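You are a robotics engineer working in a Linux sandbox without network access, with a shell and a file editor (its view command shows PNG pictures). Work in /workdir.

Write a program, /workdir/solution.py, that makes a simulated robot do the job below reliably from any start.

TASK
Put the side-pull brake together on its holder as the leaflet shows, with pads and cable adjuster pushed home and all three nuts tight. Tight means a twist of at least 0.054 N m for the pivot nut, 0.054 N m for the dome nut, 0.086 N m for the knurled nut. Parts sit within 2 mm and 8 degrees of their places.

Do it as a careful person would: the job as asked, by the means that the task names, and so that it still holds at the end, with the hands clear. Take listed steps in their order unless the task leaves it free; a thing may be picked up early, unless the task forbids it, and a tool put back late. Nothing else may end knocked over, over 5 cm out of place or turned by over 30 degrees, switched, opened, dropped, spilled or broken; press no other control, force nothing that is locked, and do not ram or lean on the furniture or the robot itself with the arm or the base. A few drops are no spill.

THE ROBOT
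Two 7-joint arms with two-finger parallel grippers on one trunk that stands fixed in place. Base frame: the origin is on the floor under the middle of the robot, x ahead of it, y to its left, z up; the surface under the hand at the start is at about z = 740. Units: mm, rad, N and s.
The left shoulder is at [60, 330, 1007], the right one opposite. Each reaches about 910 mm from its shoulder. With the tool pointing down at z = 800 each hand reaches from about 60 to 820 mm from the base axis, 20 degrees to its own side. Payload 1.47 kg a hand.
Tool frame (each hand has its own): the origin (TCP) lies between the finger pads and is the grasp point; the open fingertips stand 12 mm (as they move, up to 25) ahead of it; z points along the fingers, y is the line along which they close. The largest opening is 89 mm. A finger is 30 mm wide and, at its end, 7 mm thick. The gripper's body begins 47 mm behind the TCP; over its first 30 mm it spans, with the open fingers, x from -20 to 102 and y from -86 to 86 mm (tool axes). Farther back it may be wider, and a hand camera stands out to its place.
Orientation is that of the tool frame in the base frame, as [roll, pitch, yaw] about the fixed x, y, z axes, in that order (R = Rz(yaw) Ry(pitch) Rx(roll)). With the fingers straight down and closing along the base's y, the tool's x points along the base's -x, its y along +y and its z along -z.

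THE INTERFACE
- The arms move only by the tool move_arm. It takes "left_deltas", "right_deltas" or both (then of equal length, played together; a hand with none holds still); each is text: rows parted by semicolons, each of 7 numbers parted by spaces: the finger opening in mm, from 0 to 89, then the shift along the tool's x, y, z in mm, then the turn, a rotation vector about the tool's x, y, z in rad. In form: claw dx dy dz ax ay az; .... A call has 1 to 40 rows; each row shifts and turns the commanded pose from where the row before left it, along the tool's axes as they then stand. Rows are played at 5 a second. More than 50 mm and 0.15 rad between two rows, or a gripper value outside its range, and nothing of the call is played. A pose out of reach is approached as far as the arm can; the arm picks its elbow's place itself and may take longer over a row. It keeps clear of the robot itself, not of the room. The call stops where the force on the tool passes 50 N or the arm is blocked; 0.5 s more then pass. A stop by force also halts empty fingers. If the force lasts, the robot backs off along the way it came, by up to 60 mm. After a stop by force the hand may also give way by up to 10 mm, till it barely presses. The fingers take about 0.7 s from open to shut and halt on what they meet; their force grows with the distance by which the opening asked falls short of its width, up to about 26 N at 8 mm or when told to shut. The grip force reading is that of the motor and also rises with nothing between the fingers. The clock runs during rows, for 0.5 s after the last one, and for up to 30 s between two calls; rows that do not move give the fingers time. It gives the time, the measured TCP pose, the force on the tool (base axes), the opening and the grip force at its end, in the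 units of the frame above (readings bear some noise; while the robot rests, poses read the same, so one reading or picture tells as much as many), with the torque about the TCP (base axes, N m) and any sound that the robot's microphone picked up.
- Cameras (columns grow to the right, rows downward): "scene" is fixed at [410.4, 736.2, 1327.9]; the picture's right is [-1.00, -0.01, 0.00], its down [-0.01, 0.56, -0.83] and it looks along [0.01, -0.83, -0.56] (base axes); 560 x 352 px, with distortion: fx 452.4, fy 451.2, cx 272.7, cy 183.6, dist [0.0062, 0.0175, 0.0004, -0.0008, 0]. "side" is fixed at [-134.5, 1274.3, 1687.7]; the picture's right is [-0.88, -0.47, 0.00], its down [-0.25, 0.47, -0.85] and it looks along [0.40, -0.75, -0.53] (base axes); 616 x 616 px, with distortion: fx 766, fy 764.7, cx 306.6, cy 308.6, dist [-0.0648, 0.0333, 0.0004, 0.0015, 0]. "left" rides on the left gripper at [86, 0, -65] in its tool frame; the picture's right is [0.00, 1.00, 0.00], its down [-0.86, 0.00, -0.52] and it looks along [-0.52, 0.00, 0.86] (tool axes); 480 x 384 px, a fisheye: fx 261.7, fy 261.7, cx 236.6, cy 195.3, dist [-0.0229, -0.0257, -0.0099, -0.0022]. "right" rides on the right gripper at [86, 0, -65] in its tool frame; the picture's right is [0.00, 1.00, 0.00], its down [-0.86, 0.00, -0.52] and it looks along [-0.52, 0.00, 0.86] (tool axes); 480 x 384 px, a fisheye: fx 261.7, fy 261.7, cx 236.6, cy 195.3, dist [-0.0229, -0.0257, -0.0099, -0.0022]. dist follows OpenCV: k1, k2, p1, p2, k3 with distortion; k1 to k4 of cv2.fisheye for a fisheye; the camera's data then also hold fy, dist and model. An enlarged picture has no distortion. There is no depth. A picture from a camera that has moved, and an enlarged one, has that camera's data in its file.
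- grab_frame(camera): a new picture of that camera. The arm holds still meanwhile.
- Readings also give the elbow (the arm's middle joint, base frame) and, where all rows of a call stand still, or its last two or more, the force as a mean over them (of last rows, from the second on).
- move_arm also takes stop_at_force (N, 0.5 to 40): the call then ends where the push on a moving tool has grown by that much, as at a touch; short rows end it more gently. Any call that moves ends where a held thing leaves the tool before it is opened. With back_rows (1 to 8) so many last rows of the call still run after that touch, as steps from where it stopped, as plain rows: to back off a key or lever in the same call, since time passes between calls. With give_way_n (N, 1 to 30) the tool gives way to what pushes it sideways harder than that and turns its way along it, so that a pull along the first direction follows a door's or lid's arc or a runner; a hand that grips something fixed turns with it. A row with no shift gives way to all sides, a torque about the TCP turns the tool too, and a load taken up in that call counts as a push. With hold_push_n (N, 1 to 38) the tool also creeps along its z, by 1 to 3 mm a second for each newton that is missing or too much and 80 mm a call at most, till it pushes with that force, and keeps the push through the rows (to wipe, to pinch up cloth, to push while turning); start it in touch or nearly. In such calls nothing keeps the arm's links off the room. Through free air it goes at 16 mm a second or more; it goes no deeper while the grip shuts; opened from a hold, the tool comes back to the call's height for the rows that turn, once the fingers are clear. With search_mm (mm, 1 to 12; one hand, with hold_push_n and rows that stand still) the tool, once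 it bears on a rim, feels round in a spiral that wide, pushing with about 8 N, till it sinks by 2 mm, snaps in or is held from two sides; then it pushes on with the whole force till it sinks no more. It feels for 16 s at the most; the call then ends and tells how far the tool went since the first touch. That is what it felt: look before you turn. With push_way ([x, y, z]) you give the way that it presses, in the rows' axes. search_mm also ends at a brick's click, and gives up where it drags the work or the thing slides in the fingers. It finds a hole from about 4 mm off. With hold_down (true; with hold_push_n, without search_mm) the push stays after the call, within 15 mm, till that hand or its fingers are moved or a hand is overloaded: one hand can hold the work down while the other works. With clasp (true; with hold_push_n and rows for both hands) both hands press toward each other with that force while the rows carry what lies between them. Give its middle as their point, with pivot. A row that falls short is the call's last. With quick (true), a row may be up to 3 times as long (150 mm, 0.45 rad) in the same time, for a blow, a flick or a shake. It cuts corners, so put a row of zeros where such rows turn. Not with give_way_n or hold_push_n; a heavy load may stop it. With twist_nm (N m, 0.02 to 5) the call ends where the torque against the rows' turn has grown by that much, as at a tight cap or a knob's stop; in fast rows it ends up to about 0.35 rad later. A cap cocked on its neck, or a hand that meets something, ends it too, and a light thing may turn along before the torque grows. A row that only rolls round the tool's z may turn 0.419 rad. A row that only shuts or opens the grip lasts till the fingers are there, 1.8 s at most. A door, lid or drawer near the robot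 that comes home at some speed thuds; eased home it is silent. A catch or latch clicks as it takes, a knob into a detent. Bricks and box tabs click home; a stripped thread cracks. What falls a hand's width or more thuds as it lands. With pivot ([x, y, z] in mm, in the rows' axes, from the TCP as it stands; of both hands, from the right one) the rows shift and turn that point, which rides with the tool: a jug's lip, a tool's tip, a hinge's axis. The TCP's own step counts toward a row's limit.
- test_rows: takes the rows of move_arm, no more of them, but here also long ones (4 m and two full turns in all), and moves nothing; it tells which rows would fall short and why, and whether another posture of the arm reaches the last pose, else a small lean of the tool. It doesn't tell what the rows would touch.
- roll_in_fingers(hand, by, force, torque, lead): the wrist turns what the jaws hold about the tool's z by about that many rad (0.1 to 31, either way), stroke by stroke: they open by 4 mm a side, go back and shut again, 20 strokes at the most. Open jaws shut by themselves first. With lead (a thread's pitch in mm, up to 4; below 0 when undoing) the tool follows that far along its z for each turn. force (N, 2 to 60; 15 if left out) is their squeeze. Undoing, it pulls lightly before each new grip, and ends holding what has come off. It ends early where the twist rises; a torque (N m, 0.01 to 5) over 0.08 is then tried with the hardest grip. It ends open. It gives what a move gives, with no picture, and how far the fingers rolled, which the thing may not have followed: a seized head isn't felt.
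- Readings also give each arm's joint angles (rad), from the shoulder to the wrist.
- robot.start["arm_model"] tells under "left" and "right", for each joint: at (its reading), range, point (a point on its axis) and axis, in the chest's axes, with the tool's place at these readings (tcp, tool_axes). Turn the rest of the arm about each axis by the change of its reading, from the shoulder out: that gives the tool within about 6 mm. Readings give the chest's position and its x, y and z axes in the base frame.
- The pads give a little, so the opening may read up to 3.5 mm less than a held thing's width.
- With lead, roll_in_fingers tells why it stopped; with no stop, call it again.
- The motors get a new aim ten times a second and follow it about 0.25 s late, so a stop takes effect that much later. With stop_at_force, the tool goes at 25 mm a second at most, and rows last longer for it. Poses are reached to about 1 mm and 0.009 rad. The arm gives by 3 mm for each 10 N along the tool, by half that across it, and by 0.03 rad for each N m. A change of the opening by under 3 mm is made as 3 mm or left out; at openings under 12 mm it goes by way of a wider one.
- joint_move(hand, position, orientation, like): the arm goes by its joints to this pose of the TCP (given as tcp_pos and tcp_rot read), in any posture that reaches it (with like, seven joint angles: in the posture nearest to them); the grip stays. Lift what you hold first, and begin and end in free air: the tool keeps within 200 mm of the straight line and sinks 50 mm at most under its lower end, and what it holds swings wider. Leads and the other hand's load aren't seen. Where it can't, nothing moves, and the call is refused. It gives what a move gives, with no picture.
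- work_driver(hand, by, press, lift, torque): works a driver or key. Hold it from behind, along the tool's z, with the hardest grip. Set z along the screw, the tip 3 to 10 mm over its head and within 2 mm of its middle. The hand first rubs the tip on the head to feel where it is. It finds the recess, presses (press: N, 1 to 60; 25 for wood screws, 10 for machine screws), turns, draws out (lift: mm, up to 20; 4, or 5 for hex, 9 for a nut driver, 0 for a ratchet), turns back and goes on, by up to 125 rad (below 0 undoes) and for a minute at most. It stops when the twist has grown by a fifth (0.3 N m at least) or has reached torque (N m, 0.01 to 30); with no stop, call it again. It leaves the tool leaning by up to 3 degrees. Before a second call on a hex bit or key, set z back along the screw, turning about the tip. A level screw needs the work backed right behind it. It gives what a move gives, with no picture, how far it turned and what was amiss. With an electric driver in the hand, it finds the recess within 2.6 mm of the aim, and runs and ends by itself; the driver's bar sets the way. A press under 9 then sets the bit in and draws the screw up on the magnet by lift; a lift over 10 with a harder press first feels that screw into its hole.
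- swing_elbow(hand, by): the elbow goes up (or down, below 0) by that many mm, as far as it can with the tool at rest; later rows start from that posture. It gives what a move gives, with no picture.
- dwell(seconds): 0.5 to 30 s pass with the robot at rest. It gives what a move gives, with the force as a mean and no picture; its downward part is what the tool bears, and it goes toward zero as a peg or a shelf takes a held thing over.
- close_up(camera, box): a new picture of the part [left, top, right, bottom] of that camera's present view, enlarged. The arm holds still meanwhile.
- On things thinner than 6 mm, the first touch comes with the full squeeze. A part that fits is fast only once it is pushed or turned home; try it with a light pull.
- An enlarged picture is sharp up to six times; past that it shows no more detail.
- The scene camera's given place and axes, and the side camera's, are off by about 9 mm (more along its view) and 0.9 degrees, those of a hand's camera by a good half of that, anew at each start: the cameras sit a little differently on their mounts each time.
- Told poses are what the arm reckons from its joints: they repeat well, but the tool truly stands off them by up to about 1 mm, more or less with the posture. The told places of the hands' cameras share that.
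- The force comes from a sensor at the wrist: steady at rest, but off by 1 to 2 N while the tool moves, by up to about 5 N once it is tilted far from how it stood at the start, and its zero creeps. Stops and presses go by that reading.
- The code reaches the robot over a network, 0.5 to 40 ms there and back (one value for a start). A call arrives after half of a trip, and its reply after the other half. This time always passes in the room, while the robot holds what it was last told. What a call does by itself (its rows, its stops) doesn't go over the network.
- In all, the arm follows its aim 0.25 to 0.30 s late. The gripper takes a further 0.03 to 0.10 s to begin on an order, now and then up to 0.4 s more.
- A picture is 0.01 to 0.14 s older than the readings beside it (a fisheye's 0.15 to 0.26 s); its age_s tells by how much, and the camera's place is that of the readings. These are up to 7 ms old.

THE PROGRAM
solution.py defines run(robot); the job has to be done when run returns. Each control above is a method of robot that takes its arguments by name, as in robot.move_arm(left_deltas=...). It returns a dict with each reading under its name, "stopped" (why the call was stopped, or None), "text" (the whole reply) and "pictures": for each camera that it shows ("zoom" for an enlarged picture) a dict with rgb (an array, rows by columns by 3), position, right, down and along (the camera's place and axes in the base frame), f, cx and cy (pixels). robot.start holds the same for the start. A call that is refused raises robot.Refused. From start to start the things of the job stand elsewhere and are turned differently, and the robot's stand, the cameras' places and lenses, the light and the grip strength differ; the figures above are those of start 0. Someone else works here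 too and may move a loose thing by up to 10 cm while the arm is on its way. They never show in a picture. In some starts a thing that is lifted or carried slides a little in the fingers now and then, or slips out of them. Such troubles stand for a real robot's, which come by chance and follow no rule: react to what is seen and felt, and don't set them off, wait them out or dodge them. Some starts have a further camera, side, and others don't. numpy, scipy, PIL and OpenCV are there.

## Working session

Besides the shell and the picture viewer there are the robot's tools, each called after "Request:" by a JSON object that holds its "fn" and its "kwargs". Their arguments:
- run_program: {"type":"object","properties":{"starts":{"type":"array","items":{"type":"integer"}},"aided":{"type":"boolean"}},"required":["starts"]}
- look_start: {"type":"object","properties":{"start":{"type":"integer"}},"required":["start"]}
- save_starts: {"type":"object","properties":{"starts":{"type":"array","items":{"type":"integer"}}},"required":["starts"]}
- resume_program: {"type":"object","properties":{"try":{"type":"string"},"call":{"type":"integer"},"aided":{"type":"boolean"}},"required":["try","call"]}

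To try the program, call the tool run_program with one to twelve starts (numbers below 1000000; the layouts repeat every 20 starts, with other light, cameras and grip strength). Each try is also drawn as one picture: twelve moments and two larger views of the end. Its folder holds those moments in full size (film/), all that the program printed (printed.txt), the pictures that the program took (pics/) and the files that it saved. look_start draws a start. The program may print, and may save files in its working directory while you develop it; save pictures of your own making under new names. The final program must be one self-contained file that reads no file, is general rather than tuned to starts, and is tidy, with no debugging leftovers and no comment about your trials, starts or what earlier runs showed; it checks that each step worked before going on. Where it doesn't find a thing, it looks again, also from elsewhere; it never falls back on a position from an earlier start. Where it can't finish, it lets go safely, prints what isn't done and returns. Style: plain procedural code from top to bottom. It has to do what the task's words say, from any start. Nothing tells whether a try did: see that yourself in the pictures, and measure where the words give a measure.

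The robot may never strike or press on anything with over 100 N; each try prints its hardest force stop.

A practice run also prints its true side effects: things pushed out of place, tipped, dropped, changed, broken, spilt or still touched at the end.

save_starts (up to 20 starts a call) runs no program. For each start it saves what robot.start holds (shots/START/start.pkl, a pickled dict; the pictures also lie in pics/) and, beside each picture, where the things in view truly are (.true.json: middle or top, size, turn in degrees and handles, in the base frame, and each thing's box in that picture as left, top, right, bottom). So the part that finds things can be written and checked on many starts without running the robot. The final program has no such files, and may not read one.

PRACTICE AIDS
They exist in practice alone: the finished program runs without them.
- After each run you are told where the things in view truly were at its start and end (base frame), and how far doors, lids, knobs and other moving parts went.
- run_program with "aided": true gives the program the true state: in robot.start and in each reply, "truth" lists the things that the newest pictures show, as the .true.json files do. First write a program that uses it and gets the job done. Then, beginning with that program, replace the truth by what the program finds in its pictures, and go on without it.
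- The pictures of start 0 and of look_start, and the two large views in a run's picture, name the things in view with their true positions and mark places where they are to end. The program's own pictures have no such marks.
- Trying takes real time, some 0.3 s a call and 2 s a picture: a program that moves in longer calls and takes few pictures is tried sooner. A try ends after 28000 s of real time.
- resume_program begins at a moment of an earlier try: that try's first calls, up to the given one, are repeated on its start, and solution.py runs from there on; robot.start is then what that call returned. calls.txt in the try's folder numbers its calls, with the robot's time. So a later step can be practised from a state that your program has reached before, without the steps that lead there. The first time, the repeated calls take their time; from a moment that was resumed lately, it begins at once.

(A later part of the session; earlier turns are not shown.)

```bash
cd /workdir; ls runs | tail -15; grep -E "TROUBLE|SHORT|WOUND" runs/045_*/log.txt | cut -c1-260 | head -100
```

```text
043_start208
044_start207
044_start209
045_start301
045_start302
045_start305
045_start308
045_start309
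045_start310
045_start311
045_start312
045_start315
045_start316
045_start317
045_start318
runs/045_start301/log.txt:1482 TROUBLE the knurled nut does not come tight
runs/045_start302/log.txt:562 TROUBLE a move was refused: row 2 steps farther than a row can; nothing moved
runs/045_start305/log.txt:322 WOUND left [2.99, -0.827, -2.108, 1.646, -0.777, 1.126, -0.482] [536. -18. 843.]
runs/045_start308/log.txt:157 WOUND left [2.621, -0.894, -1.922, 1.925, -0.977, 1.084, -1.737] [521.  74. 808.]
runs/045_start308/log.txt:309 TROUBLE stopped in row 4 (right hand): the held thing left the tool; the commanded pose is now the measured one
runs/045_start309/log.txt:159 WOUND left [2.688, -0.815, -2.211, 1.703, -0.754, 1.025, -2.03] [617. 164. 808.]
runs/045_start310/log.txt:204 TROUBLE the pivot spacer is not where it was
runs/045_start310/log.txt:248 WOUND left [2.613, -0.651, -1.82, 2.119, -0.773, 1.0, -0.36] [435.  31. 847.]
runs/045_start311/log.txt:169 WOUND left [2.525, -0.456, -2.197, 2.25, -0.724, 0.679, -1.765] [509. 188. 792.]
runs/045_start311/log.txt:173 TROUBLE the left arm cannot change its posture: it found no way there; nothing moved
runs/045_start311/log.txt:191 WOUND left [2.883, -0.401, -2.128, 1.946, -0.401, 1.014, -0.607] [470.  13. 898.]
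runs/045_start311/log.txt:487 TROUBLE stopped in row 3 (right hand): the held thing left the tool; the commanded pose is now the measured one
runs/045_start311/log.txt:651 WOUND left [2.948, -0.719, -2.079, 1.831, -0.735, 1.045, -0.401] [485. -21. 842.]
runs/045_start311/log.txt:718 TROUBLE the pivot nut is not in the fingers
runs/045_start311/log.txt:803 TROUBLE a move was refused: row 2 steps farther than a row can; nothing moved
runs/045_start311/log.txt:1015 WOUND left [2.623, -0.508, -1.758, 2.875, -2.585, 1.117, 2.552] [328.  29. 796.]
runs/045_start311/log.txt:1048 SHORT left from [294.  48. 889.] 2.62 to [351.  15. 884.] 0.0 at [329.  28. 888.] 1.02 lean 23 31 j0 [0.836, 0.171, 0.618, 3.033, 0.941, -1.15, -0.038] [99.0, 241.0, 1288.1] j [2.913, -1.155, -1.368, 2.365, 1.607, -1.445, -3.061]
runs/045_start311/log.txt:1048 SHORT left from [329.  28. 888.] 1.02 to [351.  15. 884.] 0.0 at [329.  29. 887.] 1.02 lean 23 14 j0 [2.913, -1.155, -1.368, 2.365, 1.607, -1.445, -3.061] [329.0, 339.9, 1135.0] j [2.913, -1.175, -1.367, 2.368, 1.595, -1.461, -3.
runs/045_start311/log.txt:1049 SHORT left from [329.  29. 887.] 1.02 to [351.  15. 884.] 0.0 at [329.  29. 887.] 1.02 lean 23 14 j0 [2.913, -1.175, -1.367, 2.368, 1.595, -1.461, -3.06] [330.9, 340.0, 1129.9] j [2.911, -1.175, -1.365, 2.374, 1.595, -1.459, -3.0
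runs/045_start311/log.txt:1050 SHORT left from [329.  29. 887.] 1.02 to [351.  15. 884.] 0.0 at [329.  30. 886.] 1.02 lean 22 14 j0 [2.911, -1.175, -1.365, 2.374, 1.595, -1.459, -3.056] [331.1, 341.1, 1130.1] j [2.911, -1.176, -1.367, 2.365, 1.602, -1.461, -3.
runs/045_start311/log.txt:1051 SHORT left from [329.  30. 886.] 1.02 to [351.  15. 884.] 0.0 at [329.  30. 886.] 1.02 lean 22 14 j0 [2.911, -1.176, -1.367, 2.365, 1.602, -1.461, -3.067] [330.9, 341.0, 1129.0] j [2.911, -1.176, -1.367, 2.365, 1.602, -1.461, -3.
runs/045_start311/log.txt:1051 WOUND left [2.911, -1.176, -1.367, 2.365, 1.602, -1.461, -3.067] [329.  30. 886.]
runs/045_start311/log.txt:1052 SHORT left from [329.  30. 886.] 1.02 to [ 330.  470. 1000.] 1.0 at [330.  32. 894.] 1.03 lean 22 16 j0 [2.911, -1.176, -1.367, 2.365, 1.602, -1.461, -3.067] [330.9, 341.0, 1129.0] j [2.943, -1.306, -1.319, 2.358, 1.552, -1.6, -3
runs/045_start311/log.txt:1052 SHORT left from [330.  32. 894.] 1.03 to [ 330.  470. 1000.] 1.0 at [327.  38. 902.] 1.04 lean 22 15 j0 [2.943, -1.306, -1.319, 2.358, 1.552, -1.6, -3.063] [344.1, 335.1, 1097.2] j [2.937, -1.337, -1.281, 2.368, 1.557, -1.649, -3
runs/045_start311/log.txt:1053 SHORT left from [327.  38. 902.] 1.04 to [ 330.  470. 1000.] 1.0 at [328.  41. 904.] 1.04 lean 22 15 j0 [2.937, -1.337, -1.281, 2.368, 1.557, -1.649, -3.056] [346.0, 338.0, 1090.0] j [2.932, -1.335, -1.274, 2.365, 1.571, -1.653, 
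runs/045_start311/log.txt:1054 SHORT left from [328.  41. 904.] 1.04 to [ 330.  470. 1000.] 1.0 at [327.  44. 906.] 1.04 lean 22 14 j0 [2.932, -1.335, -1.274, 2.365, 1.571, -1.653, -3.065] [345.9, 338.9, 1090.1] j [2.922, -1.335, -1.264, 2.375, 1.58, -1.655, -
runs/045_start311/log.txt:1054 SHORT left from [327.  44. 906.] 1.04 to [ 330.  470. 1000.] 1.0 at [326.  46. 907.] 1.04 lean 22 14 j0 [2.922, -1.335, -1.264, 2.375, 1.58, -1.655, -3.065] [345.0, 342.1, 1091.0] j [2.916, -1.333, -1.26, 2.379, 1.583, -1.656, -3
runs/045_start311/log.txt:1054 TROUBLE the arm fell short
runs/045_start311/log.txt:1054 TROUBLE while getting clear the holder was not found
runs/045_start311/log.txt:1054 TROUBLE while getting clear the holder was not found
runs/045_start311/log.txt:1054 TROUBLE while getting clear the holder was not found
runs/045_start311/log.txt:1061 WOUND left [3.06, -1.237, -1.587, 1.567, 2.142, -1.511, -1.438] [380.  24. 880.]
runs/045_start311/log.txt:1062 SHORT left from [380.  24. 880.] 3.38 to [ 330.  470. 1000.] 1.0 at [382.  26. 911.] 3.39 lean 14 23 j0 [3.06, -1.237, -1.587, 1.567, 2.142, -1.511, -1.438] [340.9, 299.9, 1102.0] j [3.061, -1.129, -1.623, 1.524, 2.248, -1.501, -
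runs/045_start311/log.txt:1065 SHORT left from [382.  26. 911.] 3.39 to [ 330.  470. 1000.] 1.0 at [350. 291. 975.] 1.96 lean 6 22 j0 [3.061, -1.129, -1.623, 1.524, 2.248, -1.501, -1.48] [329.1, 299.0, 1130.1] j [2.101, -1.145, -1.131, 2.18, 2.267, -1.653, -3.
runs/045_start311/log.txt:1066 SHORT left from [350. 291. 975.] 1.96 to [ 330.  470. 1000.] 1.0 at [350. 292. 974.] 1.96 lean 6 10 j0 [2.101, -1.145, -1.131, 2.18, 2.267, -1.653, -3.058] [230.8, 527.9, 1147.9] j [2.098, -1.147, -1.129, 2.183, 2.267, -1.651, -3
runs/045_start311/log.txt:1067 SHORT left from [350. 292. 974.] 1.96 to [ 330.  470. 1000.] 1.0 at [349. 292. 975.] 1.95 lean 6 10 j0 [2.098, -1.147, -1.129, 2.183, 2.267, -1.651, -3.058] [230.9, 529.1, 1148.3] j [2.098, -1.15, -1.127, 2.185, 2.267, -1.655, -3
runs/045_start311/log.txt:1068 SHORT left from [349. 292. 975.] 1.95 to [ 330.  470. 1000.] 1.0 at [348. 292. 973.] 1.95 lean 6 10 j0 [2.098, -1.15, -1.127, 2.185, 2.267, -1.655, -3.065] [230.9, 529.0, 1147.1] j [2.094, -1.15, -1.126, 2.194, 2.267, -1.651, -3.
runs/045_start311/log.txt:1068 TROUBLE the arm fell short
runs/045_start311/log.txt:1068 TROUBLE while getting clear the holder was not found
runs/045_start311/log.txt:1068 TROUBLE while getting clear the holder was not found
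runs/045_start311/log.txt:1068 TROUBLE while getting clear the holder was not found
runs/045_start311/log.txt:1072 WOUND left [2.791, -0.899, -1.897, 1.061, 2.299, -1.653, -2.559] [ 549.  260. 1010.]
runs/045_start311/log.txt:1074 SHORT left from [ 549.  260. 1010.] 3.1 to [ 330.  470. 1000.] 1.0 at [ 473.  332. 1006.] 2.38 lean 1 18 j0 [2.791, -0.899, -1.897, 1.061, 2.299, -1.653, -2.559] [302.0, 366.0, 1176.0] j [2.243, -0.977, -1.4, 1.665, 2.169, -1.655
runs/045_start311/log.txt:1075 SHORT left from [ 473.  332. 1006.] 2.38 to [ 330.  470. 1000.] 1.0 at [ 470.  332. 1005.] 2.37 lean 1 13 j0 [2.243, -0.977, -1.4, 1.665, 2.169, -1.655, -3.056] [248.0, 484.0, 1177.9] j [2.224, -0.979, -1.388, 1.688, 2.169, -1.64
runs/045_start311/log.txt:1076 SHORT left from [ 470.  332. 1005.] 2.37 to [ 330.  470. 1000.] 1.0 at [ 468.  333. 1003.] 2.36 lean 1 13 j0 [2.224, -0.979, -1.388, 1.688, 2.169, -1.644, -3.063] [245.9, 487.3, 1178.0] j [2.215, -0.981, -1.382, 1.702, 2.169, -1.
runs/045_start311/log.txt:1076 SHORT left from [ 468.  333. 1003.] 2.36 to [ 330.  470. 1000.] 1.0 at [ 466.  333. 1003.] 2.35 lean 1 13 j0 [2.215, -0.981, -1.382, 1.702, 2.169, -1.642, -3.067] [243.9, 489.0, 1177.9] j [2.211, -0.997, -1.363, 1.716, 2.157, -1.
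runs/045_start311/log.txt:1077 SHORT left from [ 466.  333. 1003.] 2.35 to [ 330.  470. 1000.] 1.0 at [ 465.  334. 1003.] 2.34 lean 1 13 j0 [2.211, -0.997, -1.363, 1.716, 2.157, -1.651, -3.061] [245.0, 491.9, 1175.0] j [2.199, -0.995, -1.358, 1.731, 2.154, -1.
runs/045_start311/log.txt:1077 TROUBLE the arm fell short
runs/045_start311/log.txt:1077 TROUBLE while getting clear the holder was not found
runs/045_start311/log.txt:1077 TROUBLE while getting clear the holder was not found
runs/045_start311/log.txt:1077 TROUBLE while getting clear the holder was not found
runs/045_start311/log.txt:1081 WOUND left [2.798, -0.904, -1.906, 1.045, 2.306, -1.66, -2.566] [ 549.  260. 1009.]
runs/045_start311/log.txt:1083 SHORT left from [ 549.  260. 1009.] 3.1 to [ 330.  470. 1000.] 1.0 at [ 473.  331. 1005.] 2.38 lean 1 18 j0 [2.798, -0.904, -1.906, 1.045, 2.306, -1.66, -2.566] [304.1, 365.0, 1175.0] j [2.241, -0.983, -1.401, 1.66, 2.176, -1.651
runs/045_start311/log.txt:1084 SHORT left from [ 473.  331. 1005.] 2.38 to [ 330.  470. 1000.] 1.0 at [ 470.  332. 1005.] 2.37 lean 1 13 j0 [2.241, -0.983, -1.401, 1.66, 2.176, -1.651, -3.065] [248.9, 485.0, 1177.1] j [2.229, -0.977, -1.395, 1.679, 2.175, -1.6
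runs/045_start311/log.txt:1085 SHORT left from [ 470.  332. 1005.] 2.37 to [ 330.  470. 1000.] 1.0 at [ 468.  332. 1003.] 2.36 lean 1 13 j0 [2.229, -0.977, -1.395, 1.679, 2.175, -1.646, -3.065] [246.0, 486.0, 1179.0] j [2.22, -0.979, -1.389, 1.695, 2.176, -1.6
runs/045_start311/log.txt:1085 SHORT left from [ 468.  332. 1003.] 2.36 to [ 330.  470. 1000.] 1.0 at [ 467.  333. 1003.] 2.35 lean 1 13 j0 [2.22, -0.979, -1.389, 1.695, 2.176, -1.642, -3.068] [244.9, 487.9, 1177.8] j [2.217, -1.0, -1.37, 1.705, 2.161, -1.656,
runs/045_start311/log.txt:1086 SHORT left from [ 467.  333. 1003.] 2.35 to [ 330.  470. 1000.] 1.0 at [ 464.  333. 1002.] 2.34 lean 1 13 j0 [2.217, -1.0, -1.37, 1.705, 2.161, -1.656, -3.061] [245.9, 492.1, 1174.0] j [2.197, -0.997, -1.356, 1.733, 2.157, -1.644
runs/045_start311/log.txt:1086 TROUBLE the arm fell short
runs/045_start311/log.txt:1086 TROUBLE while getting clear the holder was not found
runs/045_start311/log.txt:1086 TROUBLE while getting clear the holder was not found
runs/045_start311/log.txt:1086 TROUBLE while getting clear the holder was not found
runs/045_start311/log.txt:1090 WOUND left [2.806, -0.897, -1.932, 1.038, 2.323, -1.656, -2.574] [ 549.  260. 1009.]
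runs/045_start311/log.txt:1092 SHORT left from [ 549.  260. 1009.] 3.1 to [ 330.  470. 1000.] 1.0 at [ 475.  331. 1005.] 2.4 lean 0 18 j0 [2.806, -0.897, -1.932, 1.038, 2.323, -1.656, -2.574] [303.1, 362.9, 1175.1] j [2.258, -0.969, -1.426, 1.637, 2.185, -1.65
runs/045_start311/log.txt:1093 SHORT left from [ 475.  331. 1005.] 2.4 to [ 330.  470. 1000.] 1.0 at [ 473.  331. 1004.] 2.39 lean 0 13 j0 [2.258, -0.969, -1.426, 1.637, 2.185, -1.651, -3.06] [250.0, 479.8, 1179.0] j [2.251, -0.967, -1.422, 1.648, 2.189, -1.64
runs/045_start311/log.txt:1094 SHORT left from [ 473.  331. 1004.] 2.39 to [ 330.  470. 1000.] 1.0 at [ 470.  332. 1003.] 2.38 lean 0 13 j0 [2.251, -0.967, -1.422, 1.648, 2.189, -1.649, -3.063] [248.9, 481.0, 1180.1] j [2.231, -0.967, -1.408, 1.674, 2.187, -1.
runs/045_start311/log.txt:1094 SHORT left from [ 470.  332. 1003.] 2.38 to [ 330.  470. 1000.] 1.0 at [ 468.  332. 1002.] 2.37 lean 0 13 j0 [2.231, -0.967, -1.408, 1.674, 2.187, -1.639, -3.068] [246.0, 485.1, 1180.0] j [2.224, -0.988, -1.388, 1.691, 2.171, -1.
runs/045_start311/log.txt:1095 SHORT left from [ 468.  332. 1002.] 2.37 to [ 330.  470. 1000.] 1.0 at [ 466.  333. 1002.] 2.36 lean 1 13 j0 [2.224, -0.988, -1.388, 1.691, 2.171, -1.649, -3.06] [246.0, 489.1, 1176.0] j [2.213, -0.984, -1.381, 1.71, 2.168, -1.64
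runs/045_start311/log.txt:1095 TROUBLE the arm fell short
runs/045_start311/log.txt:1095 TROUBLE while getting clear the holder was not found
runs/045_start311/log.txt:1095 TROUBLE while getting clear the holder was not found
runs/045_start311/log.txt:1095 TROUBLE while getting clear the holder was not found
runs/045_start311/log.txt:1097 SHORT left from [ 466.  333. 1002.] 2.36 to [ 330.  470. 1000.] 1.0 at [ 466.  334. 1002.] 2.35 lean 1 12 j0 [2.213, -0.984, -1.381, 1.71, 2.168, -1.646, -3.06] [243.8, 489.7, 1176.8] j [2.208, -0.986, -1.377, 1.714, 2.168, -1.64
runs/045_start311/log.txt:1098 SHORT left from [ 466.  334. 1002.] 2.35 to [ 330.  470. 1000.] 1.0 at [ 464.  334. 1001.] 2.34 lean 1 12 j0 [2.208, -0.986, -1.377, 1.714, 2.168, -1.646, -3.068] [244.0, 491.1, 1177.1] j [2.204, -1.0, -1.361, 1.726, 2.157, -1.65
runs/045_start311/log.txt:1098 SHORT left from [ 464.  334. 1001.] 2.34 to [ 330.  470. 1000.] 1.0 at [ 463.  334. 1001.] 2.34 lean 1 12 j0 [2.204, -1.0, -1.361, 1.726, 2.157, -1.653, -3.063] [244.1, 494.0, 1173.8] j [2.201, -1.0, -1.361, 1.73, 2.157, -1.653, 
runs/045_start311/log.txt:1099 SHORT left from [ 463.  334. 1001.] 2.34 to [ 330.  470. 1000.] 1.0 at [ 462.  335. 1000.] 2.33 lean 1 12 j0 [2.201, -1.0, -1.361, 1.73, 2.157, -1.653, -3.063] [243.0, 494.0, 1174.0] j [2.185, -1.004, -1.349, 1.747, 2.157, -1.644
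runs/045_start311/log.txt:1100 SHORT left from [ 462.  335. 1000.] 2.33 to [ 330.  470. 1000.] 1.0 at [ 460.  335. 1000.] 2.32 lean 1 12 j0 [2.185, -1.004, -1.349, 1.747, 2.157, -1.644, -3.067] [241.0, 497.0, 1174.0] j [2.18, -1.0, -1.344, 1.763, 2.154, -1.641
runs/045_start311/log.txt:1100 TROUBLE the arm fell short
runs/045_start311/log.txt:1101 SHORT left from [ 460.  335. 1000.] 2.32 to [ 330.  470. 1000.] 1.0 at [459. 336. 999.] 2.32 lean 1 12 j0 [2.18, -1.0, -1.344, 1.763, 2.154, -1.641, -3.068] [239.2, 498.0, 1175.0] j [2.178, -1.023, -1.328, 1.773, 2.138, -1.653, -
runs/045_start311/log.txt:1101 SHORT left from [459. 336. 999.] 2.32 to [ 330.  470. 1000.] 1.0 at [457. 335. 999.] 2.32 lean 1 12 j0 [2.178, -1.023, -1.328, 1.773, 2.138, -1.653, -3.061] [240.9, 501.1, 1171.0] j [2.173, -1.021, -1.326, 1.78, 2.14, -1.651, -3.
runs/045_start311/log.txt:1102 SHORT left from [457. 335. 999.] 2.32 to [ 330.  470. 1000.] 1.0 at [457. 336. 999.] 2.31 lean 1 12 j0 [2.173, -1.021, -1.326, 1.78, 2.14, -1.651, -3.06] [239.9, 501.2, 1171.0] j [2.169, -1.023, -1.323, 1.784, 2.14, -1.653, -3.06
runs/045_start311/log.txt:1103 SHORT left from [457. 336. 999.] 2.31 to [ 330.  470. 1000.] 1.0 at [455. 336. 998.] 2.31 lean 1 12 j0 [2.169, -1.023, -1.323, 1.784, 2.14, -1.653, -3.067] [239.0, 501.9, 1171.1] j [2.164, -1.023, -1.319, 1.794, 2.142, -1.649, -3
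runs/045_start311/log.txt:1104 SHORT left from [455. 336. 998.] 2.31 to [ 330.  470. 1000.] 1.0 at [453. 336. 998.] 2.3 lean 1 12 j0 [2.164, -1.023, -1.319, 1.794, 2.142, -1.649, -3.063] [238.1, 502.8, 1171.0] j [2.159, -1.023, -1.314, 1.803, 2.142, -1.649, -3
runs/045_start311/log.txt:1104 TROUBLE the arm fell short
runs/045_start311/log.txt:1104 SHORT left from [453. 336. 998.] 2.3 to [ 330.  470. 1000.] 1.0 at [453. 337. 997.] 2.29 lean 2 12 j0 [2.159, -1.023, -1.314, 1.803, 2.142, -1.649, -3.068] [237.0, 504.1, 1171.0] j [2.149, -1.038, -1.297, 1.824, 2.126, -1.649, -3
runs/045_start311/log.txt:1105 SHORT left from [453. 337. 997.] 2.29 to [ 330.  470. 1000.] 1.0 at [451. 337. 997.] 2.29 lean 2 12 j0 [2.149, -1.038, -1.297, 1.824, 2.126, -1.649, -3.061] [236.0, 508.1, 1168.0] j [2.145, -1.037, -1.293, 1.831, 2.128, -1.649, -
runs/045_start311/log.txt:1106 SHORT left from [451. 337. 997.] 2.29 to [ 330.  470. 1000.] 1.0 at [449. 337. 995.] 2.28 lean 2 12 j0 [2.145, -1.037, -1.293, 1.831, 2.128, -1.649, -3.058] [234.9, 508.1, 1167.9] j [2.136, -1.04, -1.288, 1.843, 2.128, -1.646, -3
runs/045_start311/log.txt:1107 SHORT left from [449. 337. 995.] 2.28 to [ 330.  470. 1000.] 1.0 at [448. 337. 996.] 2.27 lean 2 12 j0 [2.136, -1.04, -1.288, 1.843, 2.128, -1.646, -3.061] [233.9, 510.0, 1168.1] j [2.133, -1.042, -1.285, 1.848, 2.128, -1.646, -3
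runs/045_start311/log.txt:1108 SHORT left from [448. 337. 996.] 2.27 to [ 330.  470. 1000.] 1.0 at [448. 338. 995.] 2.27 lean 2 12 j0 [2.133, -1.042, -1.285, 1.848, 2.128, -1.646, -3.068] [233.0, 511.1, 1168.1] j [2.129, -1.042, -1.285, 1.854, 2.126, -1.644, -
runs/045_start311/log.txt:1108 TROUBLE the arm fell short
runs/045_start315/log.txt:151 WOUND left [-2.573, -0.358, 2.873, 2.215, -2.564, 0.216, 2.822] [565. 174. 796.]
runs/045_start315/log.txt:428 WOUND right [2.95, -0.904, -1.913, 1.752, -0.922, 1.194, -1.072] [472.  54. 845.]
runs/045_start317/log.txt:345 SHORT right from [418.   3. 832.] -2.58 to [418.   3. 832.] -2.58 at [418.   3. 807.] -2.61 lean 1 1 j0 [1.009, 0.26, -0.265, 2.147, 0.091, 0.744, 0.124] [137.9, -232.0, 1277.0] j [0.986, 0.309, -0.236, 2.162, 0.096, 0.677, 0.148]
runs/045_start318/log.txt:490 TROUBLE the pivot nut does not go in
```

```bash
cd /workdir; wc -l src/*; cat src/d_motion.py
```

```text
  146 src/a_geom.py
  138 src/b_fit.py
  210 src/c_models.py
  225 src/d_motion.py
  154 src/e_look.py
  330 src/f_find.py
  262 src/g_plan.py
  369 src/h_work.py
  183 src/i_job.py
 2017 total


# ---------------------------------------------------------------- moving

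class Trouble(Exception):
    """A step did not go as planned; it is looked at again and retried."""


world = SimpleNamespace(robot=None, reply=None, hands=[], holder=None, leaflet=None, parts=[], busy=None)
HOVER = 32.0
STIFFNESS = np.array([6.7, 6.7, 2.5])  # N/mm, with the tool pointing down
SCATTER = np.array([1, 1, 1, 0.009, 0.009, 0.009])
SHORT = "the arm fell short"


def note(*words):
    print(*words)


def new_hand(name):
    side = 1 if name == "left" else -1
    hand = SimpleNamespace(name=name, side=side, lens=np.eye(4), mount=LENS, bias=np.eye(4), site=None,
                           opening=89.0, cargo=None, held=None, source=None, board=None,
                           fisheye=world.reply["pictures"][name])
    hand.aim = tool(hand)
    return hand


def read(hand, what):
    return world.reply[f"{hand.name}_{what}"]


def told_tool(hand):
    return frame(read(hand, "tcp_pos"), Rotation.from_euler("xyz", read(hand, "tcp_rot")).as_matrix())


def tool(hand):
    """Where the tool is, in the same reckoning as the hand's camera."""
    T = told_tool(hand)
    return frame(T[:3, 3] + hand.bias[:3, 3], hand.bias[:3, :3] @ T[:3, :3])


def width(hand):
    return read(hand, "gripper_width")


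def force(hand):
    return np.array(read(hand, "ft_force"))


def stance(position, yaw, way=-Z):
    """A tool frame: turned by yaw from the pose with the camera toward the robot, then leaned to point along way."""
    return shift(*position) @ swing(-Z, way) @ turn(Z, yaw) @ DOWN


def yaw_of(hand, T):
    """The yaw of a tool frame, counted within the range that this hand's wrist can go through."""
    yaw = heading(-(swing(T[:3, 2], -Z) @ T)[:3, 0])
    return hand.side * (2.5 + wrap(hand.side * yaw - 2.5))


def apart(A, B):
    """How far two tool frames are from each other, turns counted at the wrist."""
    return np.linalg.norm((A - B)[:3, 3]) + 130 * np.linalg.norm(rotvec(inv(A) @ B))


def line(hand, start, goal, step, swivel):
    """Frames from start to goal, at most step mm and swivel rad apart."""
    yaws = yaw_of(hand, start), yaw_of(hand, goal)
    lean = np.arccos(np.clip(start[:3, 2] @ goal[:3, 2], -1, 1))
    least = max(np.linalg.norm((goal - start)[:3, 3]) / step, (abs(yaws[1] - yaws[0]) + lean) / swivel)
    for n in count(int(np.ceil(least - 1e-4))):
        frames = [stance(start[:3, 3] + s * (goal - start)[:3, 3], yaws[0] + s * (yaws[1] - yaws[0]),
                         start[:3, 2] + s * (goal - start)[:3, 2]) for s in np.arange(1, n + 1) / n]
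        if all(np.linalg.norm(rotvec(inv(a) @ b)) < swivel + 0.004 for a, b in zip([start] + frames, frames)):
            return frames


def as_rows(hand, frames, openings):
    """The rows that lead through frames, and the commanded pose after each."""
    rows, aims, aim = [], [], hand.aim
    for T, opening in zip(frames, openings):
        step = inv(aim) @ T
        row = np.r_[step[:3, 3].round(1), rotvec(step).round(3)]
        aim = aim @ nudge(row)
        rows.append(" ".join(f"{v:.3f}" for v in (opening, *row)))
        aims.append(aim)
    return rows, aims


def path(hand, goals, step, swivel):
    frames = [hand.aim]
    for goal in goals:
        frames += line(hand, frames[-1], goal, step, swivel)
    return frames[1:]


def reachable(hand, goals):
    frames = path(hand, goals, 400, 0.8) or [hand.aim]
    rows, _ = as_rows(hand, frames, [hand.opening] * len(frames))
    try:
        reply = world.robot.test_rows(**{f"{hand.name}_deltas": ";".join(rows)})
    except world.robot.Refused:
        return False
    return "every row is in reach" in reply["text"]


def play(hand, frames, openings=None, **options):
    """Plays frames; returns why the arm stopped early, or None."""
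    openings = openings or [hand.opening] * len(frames)
    for first in range(0, len(frames), 40):
        rows, aims = as_rows(hand, frames[first:first + 40], openings[first:first + 40])
        start = hand.aim
        try:
            world.reply = world.robot.move_arm(**{f"{hand.name}_deltas": ";".join(rows)}, **options)
        except world.robot.Refused as refusal:
            raise Trouble(f"a move was refused: {refusal}")
        stopped, now = world.reply["stopped"], tool(hand)
        hand.aim = aims[-1]
        miss, load = now[:3, 3] - hand.aim[:3, 3], np.linalg.norm(force(hand))
        if stopped and "stop_at_force" in options and np.abs(rotvec(inv(start) @ hand.aim)).max() < 0.02:
            way = unit(hand.aim[:3, 3] - start[:3, 3])
            hand.aim = shift(*way * (miss @ way)) @ hand.aim
        elif stopped:
            hand.aim = now
        elif apart(now, hand.aim) > 9 + load:
            hand.aim = now
            return SHORT
        elif load < 2.5 and len(set(rows)) > 1:
            # The reckoning of the commanded pose follows the readings: little within their scatter, fully beyond it.
            error = np.r_[(inv(hand.aim) @ now)[:3, 3], rotvec(inv(hand.aim) @ now)]
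            hand.aim = hand.aim @ nudge(error - 0.7 * np.clip(error, -SCATTER, SCATTER))
        if stopped:
            return stopped
    return None


def move(hand, *goals, step=40.0):
    """Goes through goals in free air and comes to rest; an arm that falls short on the way goes on from there."""
    for _ in range(5):
        frames = path(hand, goals, step, 0.14)
        if (stopped := play(hand, frames + frames[-1:] * 2)) != SHORT:
            break
        goals = frames[np.argmin([apart(hand.aim, T) for T in frames]) + 2:] or frames[-1:]
    if stopped:
        raise Trouble(stopped)


def set_fingers(hand, opening):
    hand.opening = float(np.clip(opening, 0, 89))
    play(hand, [hand.aim] * 2)


def raised(T, dz):
    return shift(z=dz) @ T


def clear_of_leaflet(hand, T):
    points = apply(inv(hand.site) @ T, OPEN_HAND)
    return (points[:, 2] > leaflet_at(points, 12)).all()


def route(hand, start, goal):
    """Goals that lead from start up, over everything on the table and down to goal."""
    for level in hand.site[2, 3] + np.array([140, 220, 300]):
        ends = [raised(T, max(level - T[2, 3], 0)) for T in (start, goal)]
        if all(clear_of_leaflet(hand, T) for T in line(hand, *ends, 40, 0.3)):
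            break
    return ends + [goal]


def parking(hand):
    return stance((330, hand.side * 470, 1000), hand.side)


def park(hand):
    """Takes a hand up and off to its own side."""
    move(hand, raised(hand.aim, max(940 - hand.aim[2, 3], 0)), parking(hand))


def by_joints(hand, goal, like):
    try:
        world.reply = world.robot.joint_move(
            hand=hand.name, position=goal[:3, 3].tolist(), like=like,
            orientation=Rotation.from_matrix(goal[:3, :3]).as_euler("xyz").tolist())
    except world.robot.Refused as refusal:
        raise Trouble(f"the {hand.name} arm cannot change its posture: {refusal}")
    hand.aim = tool(hand)
    note("unwound", hand.name, read(hand, "joint angles"), snd())


def unwind(hand):
    """Parks an arm in the posture that leaves its shoulder and its wrist free to turn."""
    by_joints(hand, parking(hand), [0.1, -0.6, -0.5, 2.4, -0.3, 1.35, -2.2])


def wound_up(hand):
    return abs(read(hand, "joint angles")[0]) > 2.5


def travel(hand, goal, opening=None):
    """Goes over everything to goal; an arm that winds up its shoulder on the way is unwound and comes again."""
    for again in (False, True):
        goals = route(hand, hand.aim, goal)
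        try:
            if opening not in (None, hand.opening):
                move(hand, goals[0])
                hand.opening = opening
            move(hand, *goals)
        except Trouble as trouble:
            if again or str(trouble) != SHORT or not wound_up(hand):
                raise
        if again or not wound_up(hand):
            return
        note("WOUND", hand.name, read(hand, "joint angles"), hand.aim[:3, 3].round())
        park(hand)
        unwind(hand)
        by_joints(hand, stance((480, hand.side * 100, 1000), hand.side), [0.6, 0.1, -0.2, 2.0, 0, 1.2, -1.8])


def take_turn(hand):
    """Gives the room over the board to one hand."""
    if world.busy not in (None, hand):
        park(world.busy)
    world.busy = hand
```

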